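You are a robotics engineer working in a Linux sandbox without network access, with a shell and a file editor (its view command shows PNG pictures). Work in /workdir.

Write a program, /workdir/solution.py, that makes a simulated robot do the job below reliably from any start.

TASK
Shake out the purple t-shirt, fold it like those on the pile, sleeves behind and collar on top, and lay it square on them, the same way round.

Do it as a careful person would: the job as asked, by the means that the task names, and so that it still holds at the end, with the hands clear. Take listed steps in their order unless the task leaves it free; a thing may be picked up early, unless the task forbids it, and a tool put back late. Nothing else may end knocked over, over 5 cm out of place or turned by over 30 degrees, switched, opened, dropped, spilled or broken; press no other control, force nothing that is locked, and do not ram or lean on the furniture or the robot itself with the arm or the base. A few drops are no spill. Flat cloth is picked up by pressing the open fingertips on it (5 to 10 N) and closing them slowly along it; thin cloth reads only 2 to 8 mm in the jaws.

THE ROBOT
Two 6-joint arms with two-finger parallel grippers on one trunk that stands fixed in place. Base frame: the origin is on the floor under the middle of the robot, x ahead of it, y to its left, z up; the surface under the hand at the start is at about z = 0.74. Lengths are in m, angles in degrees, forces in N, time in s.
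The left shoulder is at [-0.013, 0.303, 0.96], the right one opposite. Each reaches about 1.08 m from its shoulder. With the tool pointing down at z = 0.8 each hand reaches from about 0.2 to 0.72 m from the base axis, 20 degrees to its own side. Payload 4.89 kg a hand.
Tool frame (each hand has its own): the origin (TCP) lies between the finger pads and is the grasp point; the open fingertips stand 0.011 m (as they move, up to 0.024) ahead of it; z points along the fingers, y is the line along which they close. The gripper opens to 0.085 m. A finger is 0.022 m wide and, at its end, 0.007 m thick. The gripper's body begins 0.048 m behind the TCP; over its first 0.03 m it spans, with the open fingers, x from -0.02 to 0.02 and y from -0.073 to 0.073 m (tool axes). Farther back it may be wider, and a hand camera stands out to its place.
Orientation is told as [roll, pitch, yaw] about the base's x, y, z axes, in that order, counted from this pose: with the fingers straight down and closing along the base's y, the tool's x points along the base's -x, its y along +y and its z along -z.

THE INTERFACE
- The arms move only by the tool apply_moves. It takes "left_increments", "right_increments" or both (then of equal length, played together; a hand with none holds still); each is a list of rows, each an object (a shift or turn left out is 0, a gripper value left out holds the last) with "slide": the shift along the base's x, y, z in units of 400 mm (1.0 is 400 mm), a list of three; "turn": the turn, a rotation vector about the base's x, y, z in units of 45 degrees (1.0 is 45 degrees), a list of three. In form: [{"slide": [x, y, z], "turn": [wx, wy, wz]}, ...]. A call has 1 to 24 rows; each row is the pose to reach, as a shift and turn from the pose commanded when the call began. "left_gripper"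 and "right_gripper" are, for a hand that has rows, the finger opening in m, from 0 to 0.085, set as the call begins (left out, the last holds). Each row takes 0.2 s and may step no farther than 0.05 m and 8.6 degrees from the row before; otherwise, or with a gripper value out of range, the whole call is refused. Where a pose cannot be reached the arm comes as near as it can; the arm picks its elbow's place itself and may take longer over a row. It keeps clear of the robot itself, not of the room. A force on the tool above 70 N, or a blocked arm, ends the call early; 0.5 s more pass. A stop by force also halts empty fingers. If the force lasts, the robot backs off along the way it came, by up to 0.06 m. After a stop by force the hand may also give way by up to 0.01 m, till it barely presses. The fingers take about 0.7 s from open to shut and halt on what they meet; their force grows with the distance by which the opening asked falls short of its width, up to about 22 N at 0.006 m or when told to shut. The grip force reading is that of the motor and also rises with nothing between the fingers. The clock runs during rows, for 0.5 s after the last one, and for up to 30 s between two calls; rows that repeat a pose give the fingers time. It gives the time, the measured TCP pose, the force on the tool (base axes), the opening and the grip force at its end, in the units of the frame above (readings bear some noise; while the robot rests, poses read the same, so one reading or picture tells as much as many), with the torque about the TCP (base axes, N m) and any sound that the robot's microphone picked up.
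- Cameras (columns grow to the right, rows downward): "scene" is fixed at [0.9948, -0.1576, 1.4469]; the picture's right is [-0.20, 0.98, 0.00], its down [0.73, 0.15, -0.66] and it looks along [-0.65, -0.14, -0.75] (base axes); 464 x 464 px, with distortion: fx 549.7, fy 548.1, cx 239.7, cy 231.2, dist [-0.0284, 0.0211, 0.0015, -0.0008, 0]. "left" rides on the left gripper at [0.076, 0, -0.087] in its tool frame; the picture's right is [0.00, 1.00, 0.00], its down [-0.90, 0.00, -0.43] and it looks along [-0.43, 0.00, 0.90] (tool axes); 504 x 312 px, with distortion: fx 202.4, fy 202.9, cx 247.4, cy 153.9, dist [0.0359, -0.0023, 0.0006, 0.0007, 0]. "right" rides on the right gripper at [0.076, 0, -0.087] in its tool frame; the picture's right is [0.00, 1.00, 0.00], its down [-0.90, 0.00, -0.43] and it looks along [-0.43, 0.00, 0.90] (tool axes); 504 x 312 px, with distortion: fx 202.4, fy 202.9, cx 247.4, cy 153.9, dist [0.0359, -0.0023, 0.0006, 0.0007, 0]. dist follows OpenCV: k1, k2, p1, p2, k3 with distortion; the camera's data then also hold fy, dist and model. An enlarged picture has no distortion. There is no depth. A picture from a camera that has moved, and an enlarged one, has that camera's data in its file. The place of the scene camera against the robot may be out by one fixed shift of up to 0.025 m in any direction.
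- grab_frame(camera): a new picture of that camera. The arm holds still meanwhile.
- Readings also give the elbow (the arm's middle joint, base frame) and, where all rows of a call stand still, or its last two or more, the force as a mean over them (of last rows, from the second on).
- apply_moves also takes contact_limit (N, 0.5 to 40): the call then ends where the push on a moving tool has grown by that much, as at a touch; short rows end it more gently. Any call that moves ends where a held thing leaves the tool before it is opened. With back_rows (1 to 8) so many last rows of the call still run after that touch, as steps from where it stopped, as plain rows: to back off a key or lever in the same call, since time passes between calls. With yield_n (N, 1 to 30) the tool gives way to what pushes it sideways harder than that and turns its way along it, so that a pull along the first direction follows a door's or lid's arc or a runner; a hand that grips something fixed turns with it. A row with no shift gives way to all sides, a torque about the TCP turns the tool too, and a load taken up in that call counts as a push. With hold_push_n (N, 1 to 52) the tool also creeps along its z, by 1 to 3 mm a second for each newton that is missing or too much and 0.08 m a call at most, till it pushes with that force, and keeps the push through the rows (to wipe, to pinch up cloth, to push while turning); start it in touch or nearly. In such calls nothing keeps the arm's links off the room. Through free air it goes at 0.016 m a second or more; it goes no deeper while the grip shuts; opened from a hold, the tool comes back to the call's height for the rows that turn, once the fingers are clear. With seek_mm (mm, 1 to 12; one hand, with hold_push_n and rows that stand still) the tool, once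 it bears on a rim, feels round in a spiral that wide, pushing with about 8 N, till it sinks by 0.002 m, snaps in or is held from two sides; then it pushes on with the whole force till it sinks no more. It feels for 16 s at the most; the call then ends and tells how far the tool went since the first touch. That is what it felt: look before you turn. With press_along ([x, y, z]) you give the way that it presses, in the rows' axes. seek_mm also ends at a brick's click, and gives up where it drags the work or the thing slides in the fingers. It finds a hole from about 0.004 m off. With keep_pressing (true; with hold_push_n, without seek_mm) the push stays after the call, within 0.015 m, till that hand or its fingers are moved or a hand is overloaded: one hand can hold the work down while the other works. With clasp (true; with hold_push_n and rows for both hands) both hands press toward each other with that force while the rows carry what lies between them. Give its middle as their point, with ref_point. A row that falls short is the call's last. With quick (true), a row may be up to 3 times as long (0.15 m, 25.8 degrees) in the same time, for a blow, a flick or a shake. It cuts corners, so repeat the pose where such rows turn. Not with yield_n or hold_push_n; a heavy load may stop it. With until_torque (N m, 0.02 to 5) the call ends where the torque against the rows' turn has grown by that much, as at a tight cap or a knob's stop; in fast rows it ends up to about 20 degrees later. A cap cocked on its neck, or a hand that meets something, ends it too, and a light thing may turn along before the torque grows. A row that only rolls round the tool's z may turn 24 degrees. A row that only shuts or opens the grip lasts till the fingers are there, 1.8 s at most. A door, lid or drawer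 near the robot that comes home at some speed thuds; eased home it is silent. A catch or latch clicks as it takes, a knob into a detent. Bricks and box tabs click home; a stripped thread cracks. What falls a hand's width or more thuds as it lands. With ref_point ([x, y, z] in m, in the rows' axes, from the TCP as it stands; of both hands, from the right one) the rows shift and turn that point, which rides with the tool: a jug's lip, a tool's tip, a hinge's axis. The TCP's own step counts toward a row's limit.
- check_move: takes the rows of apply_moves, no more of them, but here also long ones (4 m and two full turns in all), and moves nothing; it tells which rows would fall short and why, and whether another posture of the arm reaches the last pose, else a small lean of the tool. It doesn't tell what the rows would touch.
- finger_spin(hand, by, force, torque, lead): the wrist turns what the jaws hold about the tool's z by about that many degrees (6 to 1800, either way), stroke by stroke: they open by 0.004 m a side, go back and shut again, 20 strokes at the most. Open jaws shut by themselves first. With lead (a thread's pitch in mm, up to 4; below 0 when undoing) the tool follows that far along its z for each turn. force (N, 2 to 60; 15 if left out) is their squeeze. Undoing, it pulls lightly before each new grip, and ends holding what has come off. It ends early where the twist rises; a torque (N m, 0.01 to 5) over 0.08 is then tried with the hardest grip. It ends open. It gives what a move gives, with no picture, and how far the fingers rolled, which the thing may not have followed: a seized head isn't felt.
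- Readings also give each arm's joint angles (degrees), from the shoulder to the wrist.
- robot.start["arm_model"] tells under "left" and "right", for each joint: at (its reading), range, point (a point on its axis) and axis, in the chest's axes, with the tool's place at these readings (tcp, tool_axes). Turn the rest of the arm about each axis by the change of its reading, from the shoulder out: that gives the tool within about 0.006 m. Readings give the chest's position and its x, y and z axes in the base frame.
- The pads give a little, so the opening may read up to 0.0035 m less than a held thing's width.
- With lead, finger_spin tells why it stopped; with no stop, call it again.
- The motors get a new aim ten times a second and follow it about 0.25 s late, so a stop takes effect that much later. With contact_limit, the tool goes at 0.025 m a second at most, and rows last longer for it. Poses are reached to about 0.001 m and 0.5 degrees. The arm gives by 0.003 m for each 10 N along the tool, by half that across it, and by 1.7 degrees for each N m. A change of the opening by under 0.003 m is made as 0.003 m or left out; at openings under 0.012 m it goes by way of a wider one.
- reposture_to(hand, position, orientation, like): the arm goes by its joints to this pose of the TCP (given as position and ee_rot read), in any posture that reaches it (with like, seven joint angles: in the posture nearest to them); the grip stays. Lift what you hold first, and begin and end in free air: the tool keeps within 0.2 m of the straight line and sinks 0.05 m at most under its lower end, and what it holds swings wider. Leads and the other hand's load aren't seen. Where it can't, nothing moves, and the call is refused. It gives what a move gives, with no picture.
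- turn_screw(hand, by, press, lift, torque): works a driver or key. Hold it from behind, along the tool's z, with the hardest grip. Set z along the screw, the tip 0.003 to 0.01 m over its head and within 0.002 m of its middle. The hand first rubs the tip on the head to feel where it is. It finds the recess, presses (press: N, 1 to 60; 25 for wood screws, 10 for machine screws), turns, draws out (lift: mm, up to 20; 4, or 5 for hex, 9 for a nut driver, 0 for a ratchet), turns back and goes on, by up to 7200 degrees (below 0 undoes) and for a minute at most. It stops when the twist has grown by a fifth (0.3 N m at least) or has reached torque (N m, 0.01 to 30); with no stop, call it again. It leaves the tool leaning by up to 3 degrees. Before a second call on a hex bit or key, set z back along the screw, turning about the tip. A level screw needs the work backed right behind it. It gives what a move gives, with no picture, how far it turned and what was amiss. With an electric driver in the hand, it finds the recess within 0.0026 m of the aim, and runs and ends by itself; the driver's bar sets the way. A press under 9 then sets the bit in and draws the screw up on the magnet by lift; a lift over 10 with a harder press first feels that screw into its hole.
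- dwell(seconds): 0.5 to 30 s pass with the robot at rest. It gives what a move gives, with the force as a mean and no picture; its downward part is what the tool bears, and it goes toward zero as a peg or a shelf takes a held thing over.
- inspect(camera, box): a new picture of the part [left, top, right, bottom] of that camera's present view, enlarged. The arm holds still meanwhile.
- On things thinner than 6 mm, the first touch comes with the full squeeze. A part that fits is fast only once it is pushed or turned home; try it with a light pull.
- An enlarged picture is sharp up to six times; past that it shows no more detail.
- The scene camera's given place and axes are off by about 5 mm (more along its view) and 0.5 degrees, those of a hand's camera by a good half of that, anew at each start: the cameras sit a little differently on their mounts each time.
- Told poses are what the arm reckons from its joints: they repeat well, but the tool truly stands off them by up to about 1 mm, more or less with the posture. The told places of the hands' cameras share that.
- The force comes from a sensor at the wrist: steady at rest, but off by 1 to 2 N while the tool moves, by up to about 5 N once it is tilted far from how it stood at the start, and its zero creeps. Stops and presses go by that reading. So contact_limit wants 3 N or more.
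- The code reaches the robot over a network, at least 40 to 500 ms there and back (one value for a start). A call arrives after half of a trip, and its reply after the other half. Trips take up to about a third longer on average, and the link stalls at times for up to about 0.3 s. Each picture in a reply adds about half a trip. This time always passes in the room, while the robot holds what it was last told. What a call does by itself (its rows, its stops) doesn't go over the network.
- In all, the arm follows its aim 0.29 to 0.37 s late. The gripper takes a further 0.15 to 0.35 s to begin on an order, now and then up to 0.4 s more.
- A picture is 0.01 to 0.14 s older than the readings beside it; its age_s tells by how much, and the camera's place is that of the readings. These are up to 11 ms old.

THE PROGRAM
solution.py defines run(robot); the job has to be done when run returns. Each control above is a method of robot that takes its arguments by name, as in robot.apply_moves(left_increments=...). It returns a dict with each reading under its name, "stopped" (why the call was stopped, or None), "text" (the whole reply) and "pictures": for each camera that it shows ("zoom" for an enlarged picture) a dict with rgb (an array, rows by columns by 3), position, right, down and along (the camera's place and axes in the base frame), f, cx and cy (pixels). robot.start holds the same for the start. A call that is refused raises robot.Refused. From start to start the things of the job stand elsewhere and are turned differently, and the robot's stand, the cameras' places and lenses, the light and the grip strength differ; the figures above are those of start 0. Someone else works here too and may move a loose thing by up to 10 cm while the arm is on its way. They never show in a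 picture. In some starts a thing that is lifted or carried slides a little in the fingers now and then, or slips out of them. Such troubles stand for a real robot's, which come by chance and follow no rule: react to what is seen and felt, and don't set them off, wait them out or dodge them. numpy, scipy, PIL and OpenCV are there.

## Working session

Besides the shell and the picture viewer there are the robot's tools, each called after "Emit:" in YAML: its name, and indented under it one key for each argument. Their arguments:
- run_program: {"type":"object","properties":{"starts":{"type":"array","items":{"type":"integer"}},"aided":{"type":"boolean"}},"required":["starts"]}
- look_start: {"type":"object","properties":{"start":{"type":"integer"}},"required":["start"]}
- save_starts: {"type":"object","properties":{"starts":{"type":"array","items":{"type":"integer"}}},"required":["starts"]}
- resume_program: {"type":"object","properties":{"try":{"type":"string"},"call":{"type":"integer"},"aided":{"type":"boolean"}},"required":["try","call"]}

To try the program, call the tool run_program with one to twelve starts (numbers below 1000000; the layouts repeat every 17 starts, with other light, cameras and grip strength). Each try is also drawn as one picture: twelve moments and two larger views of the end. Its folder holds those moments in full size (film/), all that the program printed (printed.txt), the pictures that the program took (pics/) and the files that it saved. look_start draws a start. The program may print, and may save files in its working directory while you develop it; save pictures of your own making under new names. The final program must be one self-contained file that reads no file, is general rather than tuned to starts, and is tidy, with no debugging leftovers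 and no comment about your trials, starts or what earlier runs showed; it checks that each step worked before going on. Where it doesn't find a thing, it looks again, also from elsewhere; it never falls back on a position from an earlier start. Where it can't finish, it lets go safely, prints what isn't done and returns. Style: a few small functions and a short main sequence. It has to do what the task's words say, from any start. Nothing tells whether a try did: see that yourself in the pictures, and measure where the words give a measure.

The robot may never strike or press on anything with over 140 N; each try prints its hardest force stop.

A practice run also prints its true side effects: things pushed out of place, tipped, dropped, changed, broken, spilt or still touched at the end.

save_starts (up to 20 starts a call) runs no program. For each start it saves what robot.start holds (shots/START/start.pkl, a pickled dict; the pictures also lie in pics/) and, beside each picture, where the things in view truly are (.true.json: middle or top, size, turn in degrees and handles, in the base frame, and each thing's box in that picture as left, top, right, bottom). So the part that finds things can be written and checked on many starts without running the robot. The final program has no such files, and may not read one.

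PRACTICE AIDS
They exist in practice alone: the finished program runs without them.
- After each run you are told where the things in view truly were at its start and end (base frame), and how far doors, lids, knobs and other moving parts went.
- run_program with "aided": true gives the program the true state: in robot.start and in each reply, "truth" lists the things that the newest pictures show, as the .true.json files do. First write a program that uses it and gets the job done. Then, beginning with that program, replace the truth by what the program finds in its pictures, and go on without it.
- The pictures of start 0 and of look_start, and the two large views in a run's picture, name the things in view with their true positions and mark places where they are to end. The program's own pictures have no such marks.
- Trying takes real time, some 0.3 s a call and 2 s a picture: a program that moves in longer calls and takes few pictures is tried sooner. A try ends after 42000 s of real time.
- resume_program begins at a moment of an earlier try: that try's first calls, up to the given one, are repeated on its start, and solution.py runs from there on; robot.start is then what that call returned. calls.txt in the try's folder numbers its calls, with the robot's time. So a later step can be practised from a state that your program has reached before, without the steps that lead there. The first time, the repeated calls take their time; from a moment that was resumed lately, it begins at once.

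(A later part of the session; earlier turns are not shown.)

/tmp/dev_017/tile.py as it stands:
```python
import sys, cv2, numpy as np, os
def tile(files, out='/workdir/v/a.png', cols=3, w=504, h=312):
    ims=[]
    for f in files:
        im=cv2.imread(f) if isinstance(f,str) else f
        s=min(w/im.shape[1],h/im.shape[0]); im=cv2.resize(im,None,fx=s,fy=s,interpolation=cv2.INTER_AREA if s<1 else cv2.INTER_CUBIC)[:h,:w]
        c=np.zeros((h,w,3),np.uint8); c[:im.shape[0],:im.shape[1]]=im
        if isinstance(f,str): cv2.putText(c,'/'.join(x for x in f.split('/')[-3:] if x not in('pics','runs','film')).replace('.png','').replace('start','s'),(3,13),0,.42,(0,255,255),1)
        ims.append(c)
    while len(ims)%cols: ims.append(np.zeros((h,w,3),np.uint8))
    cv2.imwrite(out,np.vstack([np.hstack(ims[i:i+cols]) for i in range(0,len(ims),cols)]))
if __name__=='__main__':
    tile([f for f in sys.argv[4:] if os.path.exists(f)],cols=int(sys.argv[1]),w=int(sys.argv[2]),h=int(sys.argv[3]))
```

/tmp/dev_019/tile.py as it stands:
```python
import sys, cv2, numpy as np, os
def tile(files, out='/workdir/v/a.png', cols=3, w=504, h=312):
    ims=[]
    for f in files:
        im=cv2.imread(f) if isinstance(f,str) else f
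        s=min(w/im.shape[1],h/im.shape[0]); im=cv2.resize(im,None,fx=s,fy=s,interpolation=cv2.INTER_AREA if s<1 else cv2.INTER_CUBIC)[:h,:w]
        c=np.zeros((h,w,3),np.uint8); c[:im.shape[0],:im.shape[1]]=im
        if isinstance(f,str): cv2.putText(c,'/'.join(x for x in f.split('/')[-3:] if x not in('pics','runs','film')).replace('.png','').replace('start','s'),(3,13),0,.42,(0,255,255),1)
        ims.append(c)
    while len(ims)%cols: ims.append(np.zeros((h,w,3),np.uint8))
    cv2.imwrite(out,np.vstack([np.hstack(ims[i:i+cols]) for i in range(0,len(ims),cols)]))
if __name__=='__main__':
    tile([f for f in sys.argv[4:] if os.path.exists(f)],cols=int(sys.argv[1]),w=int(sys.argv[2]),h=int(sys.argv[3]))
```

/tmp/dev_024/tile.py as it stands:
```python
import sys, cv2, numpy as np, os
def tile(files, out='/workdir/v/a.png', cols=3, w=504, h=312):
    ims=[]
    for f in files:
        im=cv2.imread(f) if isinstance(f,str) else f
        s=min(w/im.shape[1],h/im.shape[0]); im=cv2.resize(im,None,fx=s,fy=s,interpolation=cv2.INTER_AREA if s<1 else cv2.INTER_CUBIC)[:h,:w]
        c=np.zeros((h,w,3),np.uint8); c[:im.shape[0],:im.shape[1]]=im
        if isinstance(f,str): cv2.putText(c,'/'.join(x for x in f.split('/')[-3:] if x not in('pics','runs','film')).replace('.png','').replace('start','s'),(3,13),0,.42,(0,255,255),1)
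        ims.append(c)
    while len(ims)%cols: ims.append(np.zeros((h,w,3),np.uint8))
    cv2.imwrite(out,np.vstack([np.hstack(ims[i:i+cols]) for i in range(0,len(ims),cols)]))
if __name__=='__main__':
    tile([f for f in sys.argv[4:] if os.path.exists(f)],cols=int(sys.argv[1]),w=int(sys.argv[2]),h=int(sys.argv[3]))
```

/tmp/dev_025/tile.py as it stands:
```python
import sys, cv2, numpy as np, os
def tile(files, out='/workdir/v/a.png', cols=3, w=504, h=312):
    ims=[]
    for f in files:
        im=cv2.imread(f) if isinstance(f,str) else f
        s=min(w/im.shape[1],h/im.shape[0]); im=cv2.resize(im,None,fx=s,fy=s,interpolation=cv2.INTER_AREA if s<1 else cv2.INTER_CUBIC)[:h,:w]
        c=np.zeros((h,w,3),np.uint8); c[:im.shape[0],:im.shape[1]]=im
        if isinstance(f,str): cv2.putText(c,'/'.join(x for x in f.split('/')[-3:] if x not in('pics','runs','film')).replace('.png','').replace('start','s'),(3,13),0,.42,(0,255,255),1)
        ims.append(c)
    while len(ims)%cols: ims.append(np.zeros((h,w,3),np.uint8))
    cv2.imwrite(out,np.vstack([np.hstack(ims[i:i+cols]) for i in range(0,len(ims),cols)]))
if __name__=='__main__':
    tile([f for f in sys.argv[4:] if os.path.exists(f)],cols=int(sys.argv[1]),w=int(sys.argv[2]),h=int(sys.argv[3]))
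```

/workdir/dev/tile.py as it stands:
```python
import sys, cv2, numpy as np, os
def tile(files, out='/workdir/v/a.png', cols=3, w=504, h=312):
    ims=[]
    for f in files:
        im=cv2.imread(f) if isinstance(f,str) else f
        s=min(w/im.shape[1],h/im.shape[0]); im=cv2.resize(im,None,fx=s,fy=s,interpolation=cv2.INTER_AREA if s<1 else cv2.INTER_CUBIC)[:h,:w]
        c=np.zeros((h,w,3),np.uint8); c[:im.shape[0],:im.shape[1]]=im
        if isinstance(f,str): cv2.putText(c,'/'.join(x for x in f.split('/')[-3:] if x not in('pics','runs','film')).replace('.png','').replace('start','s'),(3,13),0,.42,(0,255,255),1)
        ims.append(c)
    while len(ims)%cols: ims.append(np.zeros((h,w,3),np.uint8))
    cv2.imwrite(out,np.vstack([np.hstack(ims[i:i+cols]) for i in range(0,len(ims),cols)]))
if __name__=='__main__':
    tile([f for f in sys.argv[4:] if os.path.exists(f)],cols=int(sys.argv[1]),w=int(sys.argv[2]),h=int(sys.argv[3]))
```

```bash
cd /workdir; for d in runs/029_*; do echo == $d; sed "s/{'centre.*//" $d/log.txt | grep -v SHORT | tail -22 | cut -c1-170; done | head -300
```

```text
== runs/029_start108
 555.0   plan [[0.902, -0.411]] (5, []) cpu 0.1
 555.0       right closing 134 askew 0 from [0.902, -0.411, 0.0, 0.0, 0.0, 43.985] to [0.782, -0.287, 0.038, -15.626, 16.189, 43.985] leans [0, 8, 8, 15, 22, 22, 22]
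 567.7   pinch True ('right', 0.0038, [-0.009, 0.009, 0.005], [0.9, -1.1, 7.3])
 570.8   release ('right', 0.0038, [-0.001, 0.001, -0.004])
 576.0   see purple 23 call 238 [0.706, -0.354] area 0.0796 emblem 0 whole True 
 576.0   frame [0.554, -0.487] 43.5
 576.0   flap -1 hem [0.145, 0.052] 0.066
 576.0   plan [[0.692, -0.556]] (3, []) cpu 0.4
 576.0       right closing 133 askew 0 from [0.692, -0.556, 0.0, 0.0, 0.0, 43.481] to [0.604, -0.522, 0.018, -5.161, 5.442, 43.481] leans [0, 0, 0, 8, 8, 8, 8]
 585.2   pinch True ('right', 0.0038, [-0.009, 0.011, 0.003], [0.5, -1.5, 6.2])
 587.5   release ('right', 0.0038, [-0.002, 0.0, -0.003])
 592.5   see purple 24 call 247 [0.706, -0.346] area 0.0739 emblem 0 whole True 
 592.5   frame [0.552, -0.488] 43.1
 592.5 fold_in_half call 247
 592.5   strip [0.557, -0.49] 43.5 [[-0.085, 0.086], [-0.09, 0.091], [-0.086, 0.094], [-0.087, 0.089], [-0.088, 0.085]]
 592.5   plan [[0.516, -0.435], [0.608, -0.531]] (48, []) cpu 0.5
 592.5       left closing 44 askew 0 from [0.516, -0.435, 0.0, -10.329, 10.877, -46.48] to [0.765, -0.198, 0.034, 5.986, 26.371, -46.48] leans [15, 17, 17, 21, 27, 27, 27
 592.5       right closing 44 askew 0 from [0.608, -0.531, 0.0, 10.329, -10.877, 133.52] to [0.856, -0.295, 0.034, 16.316, 15.494, 133.52] leans [15, 8, 11, 8, 15, 22, 22
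 607.4   pinch True ('left', 0.0026, [0.013, 0.011, 0.005], [-1.6, -2.0, 8.4]) ('right', 0.0026, [0.013, 0.012, 0.006], [-1.9, -1.1, 7.5])
 611.4   release ('left', 0.0026, [0.0, 0.001, -0.005]) ('right', 0.0026, [-0.0, 0.001, -0.003])
 619.9 PRINT Not done: cap
 622.2 end
== runs/029_start48
 487.1       right closing -9 askew 0 from [0.604, -0.389, 0.0, 0.0, 0.0, 80.674] to [0.768, -0.62, 0.012, 0.0, 0.0, 80.674] leans [0, 0, 0, 0, 8, 17, 8, 0, 0, 0, 0]
 503.4   pinch True ('right', 0.0043, [0.02, -0.003, 0.003], [-1.2, -0.3, 7.8])
 518.1   release ('right', 0.0029, [0.0, 0.0, 0.0])
 524.1   see purple 18 call 191 [0.697, -0.388] area 0.0498 emblem 0 whole True 
 524.1   hem ([0.756, -0.364], 181) 0.0259
 524.1 lay_by_tips call 191
 524.1   plan [[0.7, -0.204], [0.766, -0.628]] (85, [([0.864, -0.428], 185)]) cpu 2.3
 524.1       left closing -104 askew 0 from [0.7, -0.204, 0.0, 0.0, 0.0, -14.038] to [0.849, -0.236, 0.012, -27.285, 14.553, -19.423] leans [0, 8, 8, 11, 11, 21, 11, 8, 8
 524.1       right closing 98 askew 0 from [0.766, -0.628, 0.0, 0.0, 0.0, 8.244] to [0.879, -0.62, 0.012, 0.0, 0.0, 2.859] leans [0, 0, 0, 0, 0, 0, 0, 0, 0, 0, 0]
 541.9   pinch True ('left', 0.0052, [-0.004, -0.018, 0.004], [1.2, 2.0, 7.2]) ('right', 0.0032, [-0.002, 0.018, 0.005], [0.4, -1.8, 5.8])
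 553.9   release ('left', 0.0029, [-0.0, -0.0, 0.0]) ('right', 0.0032, [-0.0, -0.002, -0.0])
 561.2   see purple 19 call 203 [0.739, -0.435] area 0.0894 emblem 0 whole True 
 561.2   hem ([0.681, -0.29], -66) 0.0094
 561.2 lay_by_tips call 203
 561.2   plan [[0.564, -0.373], [0.887, -0.632]] (97, [([0.832, -0.204], 215)]) cpu 2.3
 561.2       left closing -2 askew 0 from [0.564, -0.373, 0.0, 0.578, 14.989, -92.209] to [0.727, -0.052, 0.012, -22.194, 8.362, -107.632] leans [15, 17, 11, 11, 8, 15, 8
 561.2       right closing 131 askew 0 from [0.887, -0.632, 0.0, 0.0, 0.0, 41.499] to [0.937, -0.356, 0.012, 0.0, 0.0, 26.077] leans [0, 0, 0, 0, 0, 0, 0, 0, 0, 0, 0]
 561.2    route 7 tight 0.043 cost 74
 586.8   pinch True ('left', 0.0032, [0.019, -0.002, 0.005], [-2.5, -1.4, 7.6]) ('right', 0.0036, [-0.013, 0.014, 0.004], [1.6, -1.8, 5.6])
 597.8   release ('left', 0.0032, [-0.0, 0.0, 0.001]) ('right', 0.0036, [0.0, 0.0, 0.0])
 604.4 PRINT Not done: cap
 606.6 end
== runs/029_start50
 570.4   hem ([0.899, -0.098], 225) 0.0036
 570.4   flat ([0.902, -0.101], 225) [0.389, 0.434]
 570.4 fold_sides call 220
 570.4   flap -1 hem [0.136, 0.01] 0.067
 570.4   flap -1 sleeve [0.182, 0.331] 0.107
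 570.4   plan [[0.799, -0.012], [0.54, -0.207]] (20, []) cpu 0.7
 570.4       left closing -45 askew 0 from [0.799, -0.012, 0.0, 0.0, 0.0, 45.142] to [0.851, -0.067, 0.018, -5.316, 5.29, 45.142] leans [0, 0, 0, 0, 8, 8, 8]
 570.4       right closing -45 askew 0 from [0.54, -0.207, 0.0, 0.0, 0.0, 45.142] to [0.646, -0.312, 0.028, 15.949, -15.87, 45.142] leans [0, 8, 8, 15, 23, 23, 23]
 579.8   pinch True ('left', 0.0035, [0.011, -0.01, 0.004], [-1.2, 1.0, 6.9]) ('right', 0.0032, [0.011, -0.01, 0.005], [-1.6, 1.7, 7.1])
 582.6   release ('left', 0.0035, [-0.0, -0.0, -0.004]) ('right', 0.0032, [-0.0, -0.0, -0.003])
 588.9   see purple 21 call 229 [0.774, -0.271] area 0.1017 emblem 0 whole True 
 588.9   frame [0.898, -0.096] 226.2
 588.9   flap 1 hem [0.14, 0.018] 0.06
 588.9   flap 1 sleeve [0.176, 0.307] 0.1
 588.9   plan [[0.986, -0.206], [0.814, -0.439]] None cpu 0.5
 588.9   flap 1 sleeve [0.176, 0.307] 0.1
 588.9   plan [[0.814, -0.439]] (5, []) cpu 0.1
 588.9       right closing 136 askew 0 from [0.814, -0.439, 0.0, 0.0, 0.0, 46.229] to [0.702, -0.333, 0.038, -16.247, 15.565, 46.229] leans [0, 8, 8, 15, 22, 22, 22]
 597.8   pinch True ('right', 0.0027, [-0.01, 0.009, 0.003], [1.5, -1.4, 6.8])
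 601.0   release ('right', 0.0027, [-0.001, 0.001, -0.003])
 606.3 PRINT Not done: cap
 608.6 end
== runs/029_start51
 528.5       left closing -53 askew 0 from [0.576, -0.203, 0.0, 0.0, 0.0, -143.394] to [0.759, -0.099, 0.012, 0.0, 0.0, -131.908] leans [0, 0, 0, 7, 15, 22, 7, 0, 0, 0, 0
 539.8   pinch True ('right', 0.003, [-0.008, 0.018, 0.003], [2.9, -1.1, 5.3]) ('left', 0.0019, [0.013, -0.016, 0.004], [-0.4, 0.7, 7.1])
 550.9   release ('right', 0.003, [0.0, -0.0, -0.0]) ('left', 0.0019, [-0.0, -0.002, 0.0])
 557.8   see purple 25 call 226 [0.75, -0.334] area 0.0947 emblem 0 whole True 
 557.8   hem ([0.631, -0.422], 38) 0.0019
 557.8 lay_by_hem call 226
 557.8   plan [[0.557, -0.299], [0.723, -0.517]] (782, [([0.896, -0.284], 204)]) cpu 0.9
 557.8       left closing 38 askew 0 from [0.557, -0.299, 0.0, -4.637, 5.895, -51.814] to [0.836, -0.152, 0.012, -34.112, -17.288, -64.89] leans [8, 8, 15, 22, 24, 38, 22
 557.8       right closing 38 askew 0 from [0.723, -0.517, 0.0, 0.0, 0.0, -51.814] to [0.956, -0.416, 0.012, 0.0, 0.0, -64.89] leans [0, 0, 0, 0, 0, 0, 0, 0, 0, 0, 0]
 572.3   pinch True ('left', 0.003, [0.01, 0.008, 0.004], [-0.6, -1.1, 6.3]) ('right', 0.0034, [0.011, 0.008, 0.003], [0.2, -0.6, 7.4])
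 585.0   release ('left', 0.0027, [0.001, -0.0, -0.0]) ('right', 0.003, [0.0, -0.0, 0.0])
 591.3   see purple 26 call 239 [0.732, -0.364] area 0.1317 emblem 0 whole True 
 591.3   hem ([0.914, -0.276], 204) 0.0021
 591.3   flat None [0.44, 0.413]
 591.3 lay_by_hem call 239
 591.3   plan [[0.959, -0.415], [0.839, -0.147]] (816, [([0.896, -0.284], 214)]) cpu 1.3
 591.3       right closing 114 askew 0 from [0.959, -0.415, 0.0, 0.0, 0.0, 23.978] to [0.972, -0.395, 0.012, -6.853, -3.048, 34.171] leans [0, 0, 0, 0, 0, 0, 0, 0, 0, 0, 
 591.3       left closing -66 askew 0 from [0.839, -0.147, 0.0, -34.264, -15.239, -156.022] to [0.82, -0.173, 0.012, -12.948, 10.658, -145.829] leans [38, 21, 24, 38, 46,
 603.1   pinch True ('right', 0.003, [-0.005, 0.012, 0.005], [1.9, -0.8, 7.1]) ('left', 0.003, [0.005, -0.012, 0.01], [-1.0, 1.1, 7.0])
 620.0   release ('right', 0.003, [-0.0, 0.0, -0.0]) ('left', 0.0027, [0.0, -0.0, 0.001])
 625.7 PRINT Not done: cap
 627.6 end
== runs/029_start53
 537.4   rect [0.407, -0.614] -45.9 [0.188, 0.217] extent [[-0.099, -0.115], [0.098, 0.118]]
 537.4   faults {'of anothe': 0.19, 'off the p': 0.61, 'askew': 0.38, 'ragged': 0.65, 'not showi': 1.28} edges [[-0.104, -0.103], [0.087, 0.114]] pile [0.178, 0.211]
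 537.4 PRINT Starting over: the shirt on the pile is not showing its front
 539.8   see purple 17 call 183 [0.407, -0.613] area 0.0393 emblem 18 whole True 
 539.8   hem ([0.478, -0.567], 214) 0.0242
 539.8 draw_out call 183
 539.8   plan [[0.403, -0.52]] (20, [([0.704, -0.62], 94)]) cpu 1.1
 539.8       right closing -109 askew 0 from [0.403, -0.52, 0.042, 0.0, 0.0, -18.827] to [0.704, -0.62, 0.012, 0.0, 0.0, -18.827] leans [0, 0, 0, 0, 11, 21, 11, 0, 0, 0, 
 555.3   pinch True ('right', 0.004, [-0.007, -0.017, 0.009], [1.3, 3.0, 6.1])
 569.1   release ('right', 0.004, [0.0, 0.001, 0.001])
 575.0   see purple 18 call 196 [0.68, -0.496] area 0.0406 emblem 0 whole True 
 575.0   hem ([0.614, -0.532], 31) 0.0138
 575.0 lay_by_tips call 196
 577.4   see purple 19 call 198 [0.681, -0.492] area 0.0406 emblem 0 whole True 
 577.4   hem ([0.612, -0.525], 31) 0.0143
 577.4 draw_out call 198
 577.4   plan [[0.604, -0.381]] (20, [([0.64, -0.156], 274)]) cpu 1.5
 577.4       right closing -69 askew 0 from [0.604, -0.381, 0.0, 0.0, 0.0, 20.976] to [0.64, -0.156, 0.012, 0.0, 0.0, 20.976] leans [0, 0, 0, 0, 11, 21, 11, 0, 0, 0, 0]
 593.4   pinch True ('right', 0.004, [0.008, -0.018, 0.003], [-0.5, 1.1, 5.8])
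 608.6   release ('right', 0.004, [0.0, -0.0, 0.0])
 614.2 PRINT Not done: cap
 616.3 end
== runs/029_start54
 522.8   pinch True ('right', 0.004, [0.001, 0.013, 0.008], [0.8, -2.6, 6.8]) ('left', 0.004, [-0.0, -0.013, 0.005], [-0.4, 2.8, 8.1])
 536.3   release ('right', 0.004, [-0.0, 0.0, 0.0]) ('left', 0.004, [0.001, -0.0, 0.001])
 541.9   see purple 20 call 214 [0.801, 0.077] area 0.1002 emblem 0 whole True 
 541.9   hem ([0.772, -0.075], 80) 0.0042
 541.9   flat None [0.388, 0.348]
 541.9 lay_by_hem call 214
 541.9   plan [[0.634, 0.0], [0.903, -0.081]] (389, [([0.96, 0.1], 169)]) cpu 2.9
 541.9       right closing -10 askew 0 from [0.634, 0.0, 0.0, 0.0, 0.0, 80.299] to [0.935, -0.033, 0.012, -14.786, 2.527, 177.953] leans [0, 0, 0, 0, 0, 8, 0, 0, 0, 8, 15
 541.9       left closing 190 askew 20 from [0.903, -0.081, 0.0, -5.364, 29.517, -79.701] to [0.985, 0.233, 0.012, -8.72, 6.038, 17.953] leans [30, 37, 15, 7, 0, 0, 0, 0,
 560.5   pinch True ('right', 0.0029, [0.014, -0.001, 0.004], [-2.2, -0.2, 6.6]) ('left', 0.0019, [-0.013, -0.002, 0.011], [2.0, -0.9, 7.8])
 573.1   release ('right', 0.0029, [-0.0, 0.0, -0.0]) ('left', 0.0019, [0.0, 0.0, -0.0])
 579.5   see purple 21 call 226 [0.822, 0.13] area 0.0984 emblem 0 whole True 
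 579.5   hem ([0.96, 0.098], 167) 0.0071
 579.5   flat None [0.366, 0.32]
 579.5 lay_by_hem call 226
 579.5   plan [[0.937, -0.025], [0.98, 0.245]] (397, [([0.976, 0.02], 149)]) cpu 1.5
 579.5       right closing 77 askew 0 from [0.937, -0.025, 0.0, -14.611, 3.394, -13.078] to [0.907, -0.096, 0.012, 0.0, 0.0, -35.202] leans [15, 24, 17, 11, 11, 17, 7, 0,
 579.5       left closing -103 askew 0 from [0.98, 0.245, 0.0, -7.305, 1.697, -13.078] to [1.045, 0.136, 0.012, -29.222, 6.788, -35.202] leans [8, 15, 8, 0, 0, 0, 0, 0, 8
 593.7   pinch True ('right', 0.0035, [0.002, 0.012, 0.007], [0.1, -3.0, 6.2]) ('left', 0.004, [-0.002, -0.011, 0.006], [0.0, 2.6, 7.4])
 609.1   release ('right', 0.0035, [0.0, -0.0, 0.0]) ('left', 0.0035, [0.0, -0.0, 0.001])
 615.2 PRINT Not done: cap
 617.5 end
== runs/029_start56
 508.4       left closing -12 askew 0 from [0.495, 0.254, 0.0, 0.0, 0.0, -101.788] to [0.906, 0.211, 0.012, 0.0, 0.0, -100.16] leans [0, 0, 0, 0, 0, 0, 0, 0, 0, 0, 0]
 508.4       right closing -12 askew 0 from [0.445, 0.018, 0.0, 0.0, 0.0, 78.212] to [0.854, -0.075, 0.012, 0.0, 0.0, 79.84] leans [0, 0, 0, 0, 0, 0, 0, 0, 0, 0, 0]
 524.6   pinch True ('left', 0.0044, [0.013, -0.003, 0.003], [-1.7, -0.8, 7.9]) ('right', 0.0035, [0.013, -0.002, 0.003], [-1.4, 0.1, 7.1])
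 530.8    STOP 175 stopped in row 13 (left hand): the held thing left the tool; the commanded pose is now the measured one
 537.8   release ('left', 0.0, [-0.0, 0.0, 0.0]) ('right', 0.0035, [-0.0, 0.0, -0.0])
 544.5   see purple 17 call 180 [0.646, 0.027] area 0.0919 emblem 0 whole True 
 544.5   hem ([0.488, 0.099], -17) 0.0096
 544.5 draw_out call 180
 544.5   plan [[0.846, -0.093]] (36, [([0.8, 0.292], 230)]) cpu 1.2
 544.5       left closing 117 askew -20 from [0.846, -0.093, 0.0, -13.412, -6.717, 26.603] to [0.8, 0.292, 0.012, 0.0, 0.0, 26.603] leans [15, 11, 11, 11, 11, 21, 11, 0, 
 559.3   pinch True ('left', 0.004, [-0.008, 0.015, 0.005], [1.5, -1.7, 6.9])
 574.1   release ('left', 0.004, [-0.001, -0.0, -0.0])
 580.4   see purple 18 call 193 [0.662, 0.125] area 0.0489 emblem 0 whole True 
 580.4   hem ([0.606, 0.164], -50) 0.0185
 580.4 lay_by_tips call 193
 580.4   plan [[0.566, -0.015], [0.816, 0.29]] (2, [([0.816, 0.1], 170)]) cpu 1.9
 580.4       right closing 69 askew 0 from [0.566, -0.015, 0.0, 0.0, 0.0, -20.823] to [0.784, -0.072, 0.012, 0.0, 0.0, 8.699] leans [0, 0, 0, 0, 0, 0, 0, 0, 0, 0, 0]
 580.4       left closing -139 askew 0 from [0.816, 0.29, 0.0, 0.0, 0.0, -49.065] to [0.848, 0.272, 0.012, 0.0, 0.0, -19.543] leans [0, 0, 0, 0, 0, 0, 0, 0, 0, 0, 0]
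 595.0   pinch True ('right', 0.0035, [0.007, 0.019, 0.004], [-0.6, -2.3, 7.5]) ('left', 0.0035, [-0.014, -0.013, 0.006], [1.9, 1.2, 7.0])
 606.7   release ('right', 0.0035, [-0.0, 0.0, -0.0]) ('left', 0.0035, [0.0, 0.0, -0.001])
 613.4 PRINT Not done: cap
 615.8 end
== runs/029_start59
 537.9   plan [[0.781, -0.585]] (5, []) cpu 0.1
 537.9       right closing 130 askew 0 from [0.781, -0.585, 0.0, 0.0, 0.0, 40.238] to [0.679, -0.464, 0.038, -14.534, 17.176, 40.238] leans [0, 8, 8, 15, 22, 22, 22]
 549.8   pinch True ('right', 0.0053, [-0.008, 0.011, 0.005], [1.1, -2.1, 6.9])
 553.0   release ('right', 0.0053, [-0.001, 0.001, -0.003])
 558.0   see purple 21 call 212 [0.747, -0.384] area 0.0765 emblem 0 whole True 
 558.0   frame [0.896, -0.254] 220.3
 558.0   flap 1 hem [0.131, 0.048] 0.05
 558.0   plan [[0.944, -0.384]] (7, []) cpu 0.4
 558.0       right closing 130 askew 0 from [0.944, -0.384, 0.0, 0.0, 0.0, 40.347] to [0.926, -0.307, 0.018, -10.572, 0.86, 40.347] leans [0, 0, 0, 7, 7, 7, 11]
 567.9   pinch True ('right', 0.0039, [-0.008, 0.011, 0.004], [1.6, -1.6, 7.0])
 570.5   release ('right', 0.0039, [-0.002, 0.001, -0.004])
 575.7   see purple 22 call 221 [0.745, -0.38] area 0.0744 emblem 0 whole True 
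 575.7   frame [0.897, -0.245] 221.8
 575.7 fold_in_half call 221
 575.7   strip [0.9, -0.245] -139.3 [[-0.091, 0.088], [-0.092, 0.095], [-0.088, 0.095], [-0.087, 0.091], [-0.089, 0.085]]
 575.7   plan [[0.941, -0.3], [0.846, -0.196]] (119, []) cpu 0.6
 575.7       right closing -139 askew 0 from [0.941, -0.3, 0.0, 0.0, 0.0, 130.663] to [0.688, -0.518, 0.034, -17.067, -14.661, 130.663] leans [0, 7, 7, 15, 22, 22, 22]
 575.7       left closing -99 askew 40 from [0.846, -0.196, 0.0, -37.003, 6.084, -9.337] to [0.599, -0.42, 0.034, -28.386, 12.268, -89.337] leans [38, 24, 24, 24, 24, 24,
 591.0   pinch True ('right', 0.0032, [-0.013, -0.011, 0.006], [1.5, 1.3, 7.7]) ('left', 0.0044, [-0.002, -0.014, 0.012], [0.8, 1.4, 8.5])
 595.2   release ('right', 0.0032, [-0.001, -0.001, -0.005]) ('left', 0.0028, [-0.0, -0.0, -0.004])
 601.7 PRINT Not done: cap
 603.7 end
== runs/029_start60
 542.5   release ('right', 0.0024, [-0.001, 0.001, -0.004])
 548.0   see purple 20 call 208 [0.674, -0.363] area 0.0756 emblem 0 whole True 
 548.0   frame [0.556, -0.538] 53.8
 548.0 fold_in_half call 208
 548.0   strip [0.553, -0.535] 55.0 [[-0.085, 0.085], [-0.093, 0.089], [-0.096, 0.093], [-0.093, 0.091], [-0.088, 0.089]]
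 548.0   plan [[0.504, -0.488], [0.616, -0.562]] (143, []) cpu 0.4
 548.0       left closing 15 askew -40 from [0.504, -0.488, 0.0, -7.764, 28.978, -75.002] to [0.707, -0.213, 0.034, 15.911, 27.556, 4.998] leans [30, 24, 24, 27, 27, 32, 
 548.0       right closing 55 askew 0 from [0.616, -0.562, 0.0, 12.287, -8.604, -35.002] to [0.804, -0.293, 0.034, 18.431, -12.906, -35.002] leans [15, 22, 22, 22, 22, 22
 563.6   pinch True ('left', 0.0024, [0.012, 0.002, 0.01], [-1.3, 0.4, 8.0]) ('right', 0.0044, [0.01, 0.014, 0.007], [-1.7, -1.3, 7.4])
 568.1   release ('left', 0.0024, [0.001, 0.002, -0.006]) ('right', 0.0044, [-0.0, 0.001, -0.003])
 576.5   see purple 21 call 219 [0.727, -0.287] area 0.0403 emblem 0 whole True 
 579.2   see pink 21 call 221 [0.413, -0.569] area 0.0374 emblem 54 whole True 
 579.2   rect [0.413, -0.568] -34.5 [0.178, 0.212] extent [[-0.091, -0.108], [0.093, 0.113]]
 579.2   pile [0.413, -0.568] -34.5
 579.2   rect [0.729, -0.285] 53.0 [0.184, 0.222] extent [[-0.1, -0.114], [0.096, 0.121]]
 579.2 plan_stacking call 221
 579.2   plan [[0.673, -0.359]] (32, []) cpu 0.9
 579.2       right closing 53 askew 0 from [0.673, -0.359, 0.0, 0.0, 0.0, -37.002] to [0.357, -0.53, 0.067, -5.99, 4.514, 55.526] leans [0, 0, 0, 0, 0, 0, 0, 7, 15, 22, 1
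 592.7   pinch True ('right', 0.0068, [0.016, 0.019, 0.005], [-1.7, -2.2, 11.2])
 605.2   release ('right', 0.006, [-0.0, -0.001, -0.0])
 612.4 PRINT Not done: cap
 614.2 end
== runs/029_start62
 529.7   plan [[0.653, -0.212], [0.965, -0.344]] (52, [([0.864, -0.348], 184)]) cpu 2.0
 529.7       left closing 22 askew 0 from [0.653, -0.212, 0.0, 0.0, 0.0, 112.05] to [0.853, -0.2, 0.012, -15.398, 18.039, 51.747] leans [0, 0, 0, 8, 8, 15, 8, 8, 8, 15, 2
 529.7       right closing 157 askew 0 from [0.965, -0.344, 0.0, 0.0, 0.0, 66.541] to [0.875, -0.496, 0.012, 0.0, 0.0, 6.238] leans [0, 0, 0, 0, 0, 0, 0, 0, 0, 0, 0]
 544.3   pinch True ('left', 0.0036, [0.018, 0.007, 0.005], [-1.6, 0.2, 7.5]) ('right', 0.0039, [-0.016, 0.008, 0.009], [2.2, -0.7, 7.0])
 555.7   release ('left', 0.0036, [-0.001, 0.0, 0.001]) ('right', 0.0039, [-0.0, 0.001, -0.0])
 562.0   see purple 20 call 218 [0.783, -0.341] area 0.0638 emblem 0 whole True 
 562.0   hem ([0.879, -0.354], 189) 0.0116
 562.0 draw_out call 218
 562.0   plan [[0.654, -0.221]] (19, [([0.848, -0.572], 114)]) cpu 1.1
 562.0       right closing -28 askew 0 from [0.654, -0.221, 0.0, 0.0, 0.0, 62.238] to [0.848, -0.572, 0.012, 0.0, 0.0, 62.238] leans [0, 0, 0, 0, 8, 17, 8, 0, 0, 0, 0]
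 577.5   pinch True ('right', 0.0036, [0.018, -0.009, 0.004], [-1.2, 1.3, 6.6])
 590.5   release ('right', 0.0031, [-0.0, -0.0, 0.0])
 596.0   see purple 21 call 231 [0.743, -0.374] area 0.059 emblem 0 whole True 
 596.0   hem ([0.815, -0.365], 204) 0.0234
 596.0 lay_by_tips call 231
 596.0   plan [[0.607, -0.195], [0.849, -0.583]] (55, [([0.848, -0.284], 204)]) cpu 1.6
 596.0       left closing -35 askew 0 from [0.607, -0.195, 0.0, 0.0, 0.0, -125.382] to [0.763, -0.096, 0.012, 0.0, 0.0, -132.789] leans [0, 0, 0, 8, 8, 15, 8, 0, 0, 0, 0]
 596.0       right closing 107 askew 0 from [0.849, -0.583, 0.0, 0.0, 0.0, 17.322] to [0.933, -0.472, 0.012, 0.0, 0.0, 9.915] leans [0, 0, 0, 0, 0, 0, 0, 0, 0, 0, 0]
 612.3   pinch True ('left', 0.0039, [0.016, -0.011, 0.004], [-0.8, 2.1, 7.1]) ('right', 0.0028, [-0.005, 0.018, 0.006], [1.1, -1.7, 5.6])
 624.4   release ('left', 0.0036, [-0.0, 0.0, 0.0]) ('right', 0.0028, [0.0, 0.0, 0.0])
 630.9 PRINT Not done: cap
 632.9 end
== runs/029_start64
 546.2   release ('left', 0.0028, [0.0, -0.0, 0.0]) ('right', 0.0024, [-0.0, -0.0, -0.001])
 556.8   see purple 20 call 211 [0.669, -0.378] area 0.12 emblem 34 whole True 
 556.8   hem ([0.532, -0.515], 45) 0.004
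 556.8 lay_by_hem call 211
 556.8   plan [[0.451, -0.425], [0.635, -0.599]] (717, [([0.864, -0.22], 224)]) cpu 1.6
 556.8       left closing 45 askew 0 from [0.451, -0.425, 0.0, -5.31, 5.297, -44.928] to [0.763, -0.116, 0.012, -15.903, -5.323, -47.627] leans [8, 15, 24, 38, 40, 55, 38
 556.8       right closing 45 askew 0 from [0.635, -0.599, 0.0, 0.0, 0.0, -44.928] to [0.965, -0.324, 0.012, -5.31, 5.297, -47.627] leans [0, 0, 8, 23, 23, 31, 31, 15, 8,
 576.2   pinch True ('left', 0.0028, [0.01, 0.009, 0.004], [-0.8, -2.1, 7.5]) ('right', 0.0032, [0.011, 0.009, 0.004], [-1.5, -0.2, 6.5])
 588.4   release ('left', 0.0028, [0.0, 0.0, 0.0]) ('right', 0.0028, [0.0, 0.0, -0.001])
 594.2   see purple 21 call 225 [0.734, -0.349] area 0.1345 emblem 0 whole True 
 594.2   hem ([0.886, -0.205], 222) 0.0034
 594.2   flat ([0.888, -0.208], 222) [0.459, 0.422]
 594.2 fold_sides call 225
 594.2   flap -1 hem [0.148, 0.023] 0.07
 594.2   flap -1 sleeve [0.206, 0.325] 0.13
 594.2   plan [[0.772, -0.113], [0.509, -0.273]] (53, []) cpu 0.8
 594.2       left closing -48 askew 0 from [0.772, -0.113, 0.0, -5.566, -5.027, 42.083] to [0.84, -0.173, 0.018, -21.186, 1.079, 42.083] leans [8, 11, 11, 11, 17, 17, 21]
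 594.2       right closing -48 askew 0 from [0.509, -0.273, 0.0, 0.0, 0.0, 42.083] to [0.641, -0.419, 0.028, 15.08, -16.699, 42.083] leans [0, 8, 8, 15, 22, 22, 22]
 607.6   pinch True ('left', 0.0044, [0.011, -0.011, 0.004], [-1.7, 0.8, 7.9]) ('right', 0.0036, [0.01, -0.011, 0.003], [-1.2, 1.5, 7.2])
 610.9   release ('left', 0.0044, [-0.001, 0.0, -0.004]) ('right', 0.0032, [0.0, -0.001, -0.003])
 617.2 PRINT Not done: cap
 619.2 end
== runs/029_start66
 525.7   pinch True ('left', 0.0048, [0.013, 0.013, 0.008], [-2.6, -3.1, 7.4])
 539.2   release ('left', 0.0048, [-0.0, 0.0, 0.0])
 545.1   see purple 18 call 193 [0.749, 0.261] area 0.0397 emblem 0 whole True 
 545.1   hem ([0.703, 0.33], -58) 0.0201
 545.1 lay_by_tips call 193
 548.5   see purple 19 call 195 [0.749, 0.26] area 0.0397 emblem 0 whole True 
 548.5   hem ([0.697, 0.325], -57) 0.0208
 548.5 draw_out call 195
 548.5   plan [[0.636, 0.19]] (27, [([0.816, 0.356], 239)]) cpu 1.3
 548.5       left closing 59 askew 0 from [0.636, 0.19, 0.0, 0.0, 0.0, -30.58] to [0.816, 0.356, 0.012, 0.0, 0.0, -30.58] leans [0, 0, 0, 8, 15, 24, 8, 0, 0, 0, 0]
 565.9   pinch True ('left', 0.0036, [0.01, 0.016, 0.005], [-0.5, -2.2, 6.9])
 580.0   release ('left', 0.0032, [-0.0, -0.0, 0.0])
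 586.1   see purple 20 call 208 [0.688, 0.156] area 0.0561 emblem 0 whole True 
 586.1   hem ([0.629, 0.203], -42) 0.0204
 586.1 lay_by_tips call 208
 586.1   plan [[0.593, -0.025], [0.818, 0.347]] (2, [([0.8, 0.084], 169)]) cpu 1.3
 586.1       right closing 55 askew 0 from [0.593, -0.025, 0.0, 0.0, 0.0, -35.167] to [0.763, -0.108, 0.012, 0.0, 0.0, -15.271] leans [0, 0, 0, 0, 0, 0, 0, 0, 0, 0, 0]
 586.1       left closing -127 askew 0 from [0.818, 0.347, 0.0, 0.0, 0.0, -36.584] to [0.837, 0.276, 0.012, 0.0, 0.0, -16.689] leans [0, 0, 0, 0, 0, 0, 0, 0, 0, 0, 0]
 600.3   pinch True ('right', 0.0032, [0.012, 0.016, 0.003], [-0.9, -2.1, 7.8]) ('left', 0.0036, [-0.011, -0.015, 0.005], [1.6, 1.7, 7.4])
 611.6   release ('right', 0.0032, [0.0, -0.001, -0.001]) ('left', 0.0032, [-0.0, 0.0, -0.001])
 618.0 PRINT Not done: cap
 620.2 end
```

```bash
cd /workdir; for d in runs/029_* runs/025_*; do echo "== $d: $(grep -E "^ *[0-9.]+ (draw_out|lay_by_tips|lay_by_hem|fold_sides|fold_in_half|plan_stacking|lay_on_pile|PRINT|end)" $d/log.txt | sed -E 's/ call [0-9]+//; s/^ +//; s/\.[0-9] /:/; s/lay_by_//; s/draw_out/draw/; s/fold_in_//; s/fold_//; s/PRINT //' | tr '\n' ' ')"; done
```

```text
== runs/029_start108: 37:draw 66:tips 97:hem 140:sides 213:half 243:plan_stacking 272:Starting over: the shirt on the pile is off the pile's edges and ragged and not showing its front 274:draw 290:draw 320:hem 354:tips 386:tips 415:draw 444:tips 472:tips 502:hem 535:sides 592:half 619:Not done: cap 622:end 
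== runs/029_start48: 39:draw 75:tips 111:tips 155:hem 190:hem 228:hem 264:sides 329:half 364:plan_stacking 394:Starting over: the shirt on the pile is off the pile's edges and askew and not showing its front 397:draw 416:draw 450:tips 487:draw 524:tips 561:tips 604:Not done: cap 606:end 
== runs/029_start50: 40:draw 71:tips 100:hem 139:sides 193:half 227:plan_stacking 258:Starting over: the shirt on the pile is off the pile's edges and askew and ragged and not showing its front 261:draw 292:tips 322:draw 354:tips 384:tips 421:hem 457:hem 496:hem 533:hem 570:sides 606:Not done: cap 608:end 
== runs/029_start51: 36:draw 64:tips 94:hem 130:hem 169:hem 199:sides 250:half 278:plan_stacking 305:Starting over: the shirt on the pile is off the pile's edges and ragged and not showing its front 307:draw 337:hem 340:hem 344:tips 345:draw 380:tips 411:tips 445:hem 486:hem 524:hem 526:hem 528:tips 557:hem 591:hem 625:Not done: cap 627:end 
== runs/029_start53: 39:draw 75:tips 110:hem 152:tips 189:tips 228:draw 261:tips 296:tips 339:hem 379:hem 425:sides 476:half 507:plan_stacking 537:Starting over: the shirt on the pile is not showing its front 539:draw 575:tips 577:draw 614:Not done: cap 616:end 
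== runs/029_start54: 39:draw 67:tips 100:tips 133:hem 165:sides 223:half 252:plan_stacking 284:Starting over: the shirt on the pile is off the pile's edges and ragged and not showing its front 286:draw 318:hem 350:hem 380:hem 412:hem 442:tips 475:hem 506:hem 541:hem 579:hem 615:Not done: cap 617:end 
== runs/029_start56: 43:draw 77:tips 110:tips 146:hem 186:sides 248:half 277:plan_stacking 315:Starting over: the shirt on the pile is off the pile's edges 318:draw 356:hem 395:hem 431:tips 468:hem 508:hem 544:draw 580:tips 613:Not done: cap 615:end 
== runs/029_start59: 36:draw 67:tips 98:hem 132:hem 166:hem 201:sides 266:half 305:plan_stacking 334:Starting over: the shirt on the pile is of another size and off the pile's edges and ragged and not showing its front 336:draw 370:tips 401:hem 438:hem 475:hem 513:sides 575:half 601:Not done: cap 603:end 
== runs/029_start60: 37:draw 71:tips 106:hem 143:sides 189:half 213:plan_stacking 242:Starting over: the shirt on the pile is off the pile's edges and askew and ragged and not showing its front 245:draw 279:tips 308:tips 346:draw 377:tips 407:tips 449:hem 486:sides 548:half 579:plan_stacking 612:Not done: cap 614:end 
== runs/029_start62: 39:draw 67:tips 101:hem 135:hem 170:hem 207:sides 262:half 291:plan_stacking 325:Starting over: the shirt on the pile is of another size and off the pile's edges and ragged and not showing its front 327:draw 359:tips 394:draw 428:tips 461:draw 495:tips 529:tips 562:draw 596:tips 630:Not done: cap 632:end 
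== runs/029_start64: 35:draw 67:tips 98:tips 141:hem 180:hem 217:sides 276:half 312:plan_stacking 339:Starting over: the shirt on the pile is off the pile's edges and askew and ragged and not showing its front 341:draw 377:tips 407:tips 408:draw 438:tips 472:tips 514:hem 556:hem 594:sides 617:Not done: cap 619:end 
== runs/029_start66: 45:draw 78:tips 113:tips 150:hem 185:hem 216:hem 251:hem 285:tips 321:hem 359:hem 396:sides 444:half 473:plan_stacking 507:Starting over: the shirt on the pile is not showing its front 510:draw 545:tips 548:draw 586:tips 618:Not done: cap 620:end 
== runs/025_start31: 24:draw 55:tips 95:tips 138:hem 179:hem 219:sides 284:half 353:end 
== runs/025_start36: 23:draw 50:tips 79:tips 120:hem 161:hem 199:hem 201:tips 232:hem 272:hem 313:sides 404:half 535:end 
== runs/025_start39: 27:draw 59:tips 93:tips 128:hem 166:sides 216:half 395:end 
== runs/025_start43: 24:draw 54:tips 85:tips 121:hem 161:sides 221:half 367:end 
== runs/025_start45: 24:draw 53:tips 88:hem 127:hem 157:hem 186:tips 220:hem 258:sides 321:half 386:end 
== runs/025_start47: 22:draw 55:tips 87:tips 129:hem 160:hem 183:hem 214:tips 241:hem 278:hem 310:hem 342:tips 371:hem 404:sides 474:half 546:end 
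== runs/025_start49: 23:draw 51:tips 79:tips 107:draw 137:tips 164:hem 198:hem 229:sides 268:half 415:end 
== runs/025_start55: 25:draw 58:tips 92:hem 134:hem 173:hem 214:sides 287:half 353:end 
== runs/025_start58: 25:draw 58:tips 94:tips 128:draw 162:tips 197:tips 232:hem 263:hem 298:hem 328:tips 358:hem 394:hem 424:sides 491:half 522:end 
== runs/025_start61: 26:draw 56:tips 90:hem 130:sides 175:half 334:end 
== runs/025_start63: 24:draw 58:tips 92:hem 126:hem 128:hem 131:sides 235:half 300:end 
== runs/025_start91: 24:draw 53:tips 81:hem 123:hem 160:hem 198:tips 226:hem 257:hem 258:hem 260:tips 292:hem 332:hem 364:hem 399:tips 429:hem 462:hem 497:hem 534:end 
```

```bash
cd /workdir; ls runs/030_start51 runs/032_start108; cat dev/wx.py; python3 dev/wx.py 4 330 030 031 032
```

```text
runs/030_start51:
calls.txt
film
film.png
log.txt
pics
poses.txt
printed.txt
solution.py
v01_half.png
v02_placed.png
v03_placed.png
w01_half.png
w02_placed.png
w03_placed.png

runs/032_start108:
calls.txt
film
film.png
log.txt
p01_10_left.png
p01_11_right.png
p01_13_scene.png
p01_14_left.png
p01_15_right.png
p01_9_scene.png
p02_29_scene.png
p02_30_left.png
p02_31_right.png
p02_33_scene.png
p02_34_left.png
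p02_35_right.png
pics
poses.txt
printed.txt
solution.py
v01_half.png
v02_placed.png
v03_placed.png
w01_half.png
w02_placed.png
w03_placed.png
"""close-ups of some tries: wx.py COLS W folders..."""
import sys,glob; sys.path.insert(0,'/workdir/dev')
from tile import *
cols=int(sys.argv[1]); w=int(sys.argv[2]); rows=[]
for d in sys.argv[3:]:
    fs=sorted(glob.glob(f'/workdir/runs/{d}*/w[0-9]*.png'))[-cols:]
    for f in fs:
        im=cv2.imread(f); im=np.clip(im*(215/max(60,np.percentile(im,90))),0,255).astype(np.uint8); cv2.putText(im,d.replace('start','')+' '+os.path.basename(f)[1:-4],(3,24),0,.8,(0,0,255),2)
        if 'placed' in f:
            for x in range(-118,119,12):
                for y in (-153,133): cv2.circle(im,(225+x,225+y),1,(0,255,0),-1)
            for y in range(-153,134,12):
                for x in (-118,118): cv2.circle(im,(225+x,225+y),1,(0,255,0),-1)
        rows.append(im)
    rows+=[np.zeros((w,w,3),np.uint8)]*(-len(fs)%cols)
tile(rows,cols=cols*max(1,2000//(w*cols)),w=w,h=w)
```

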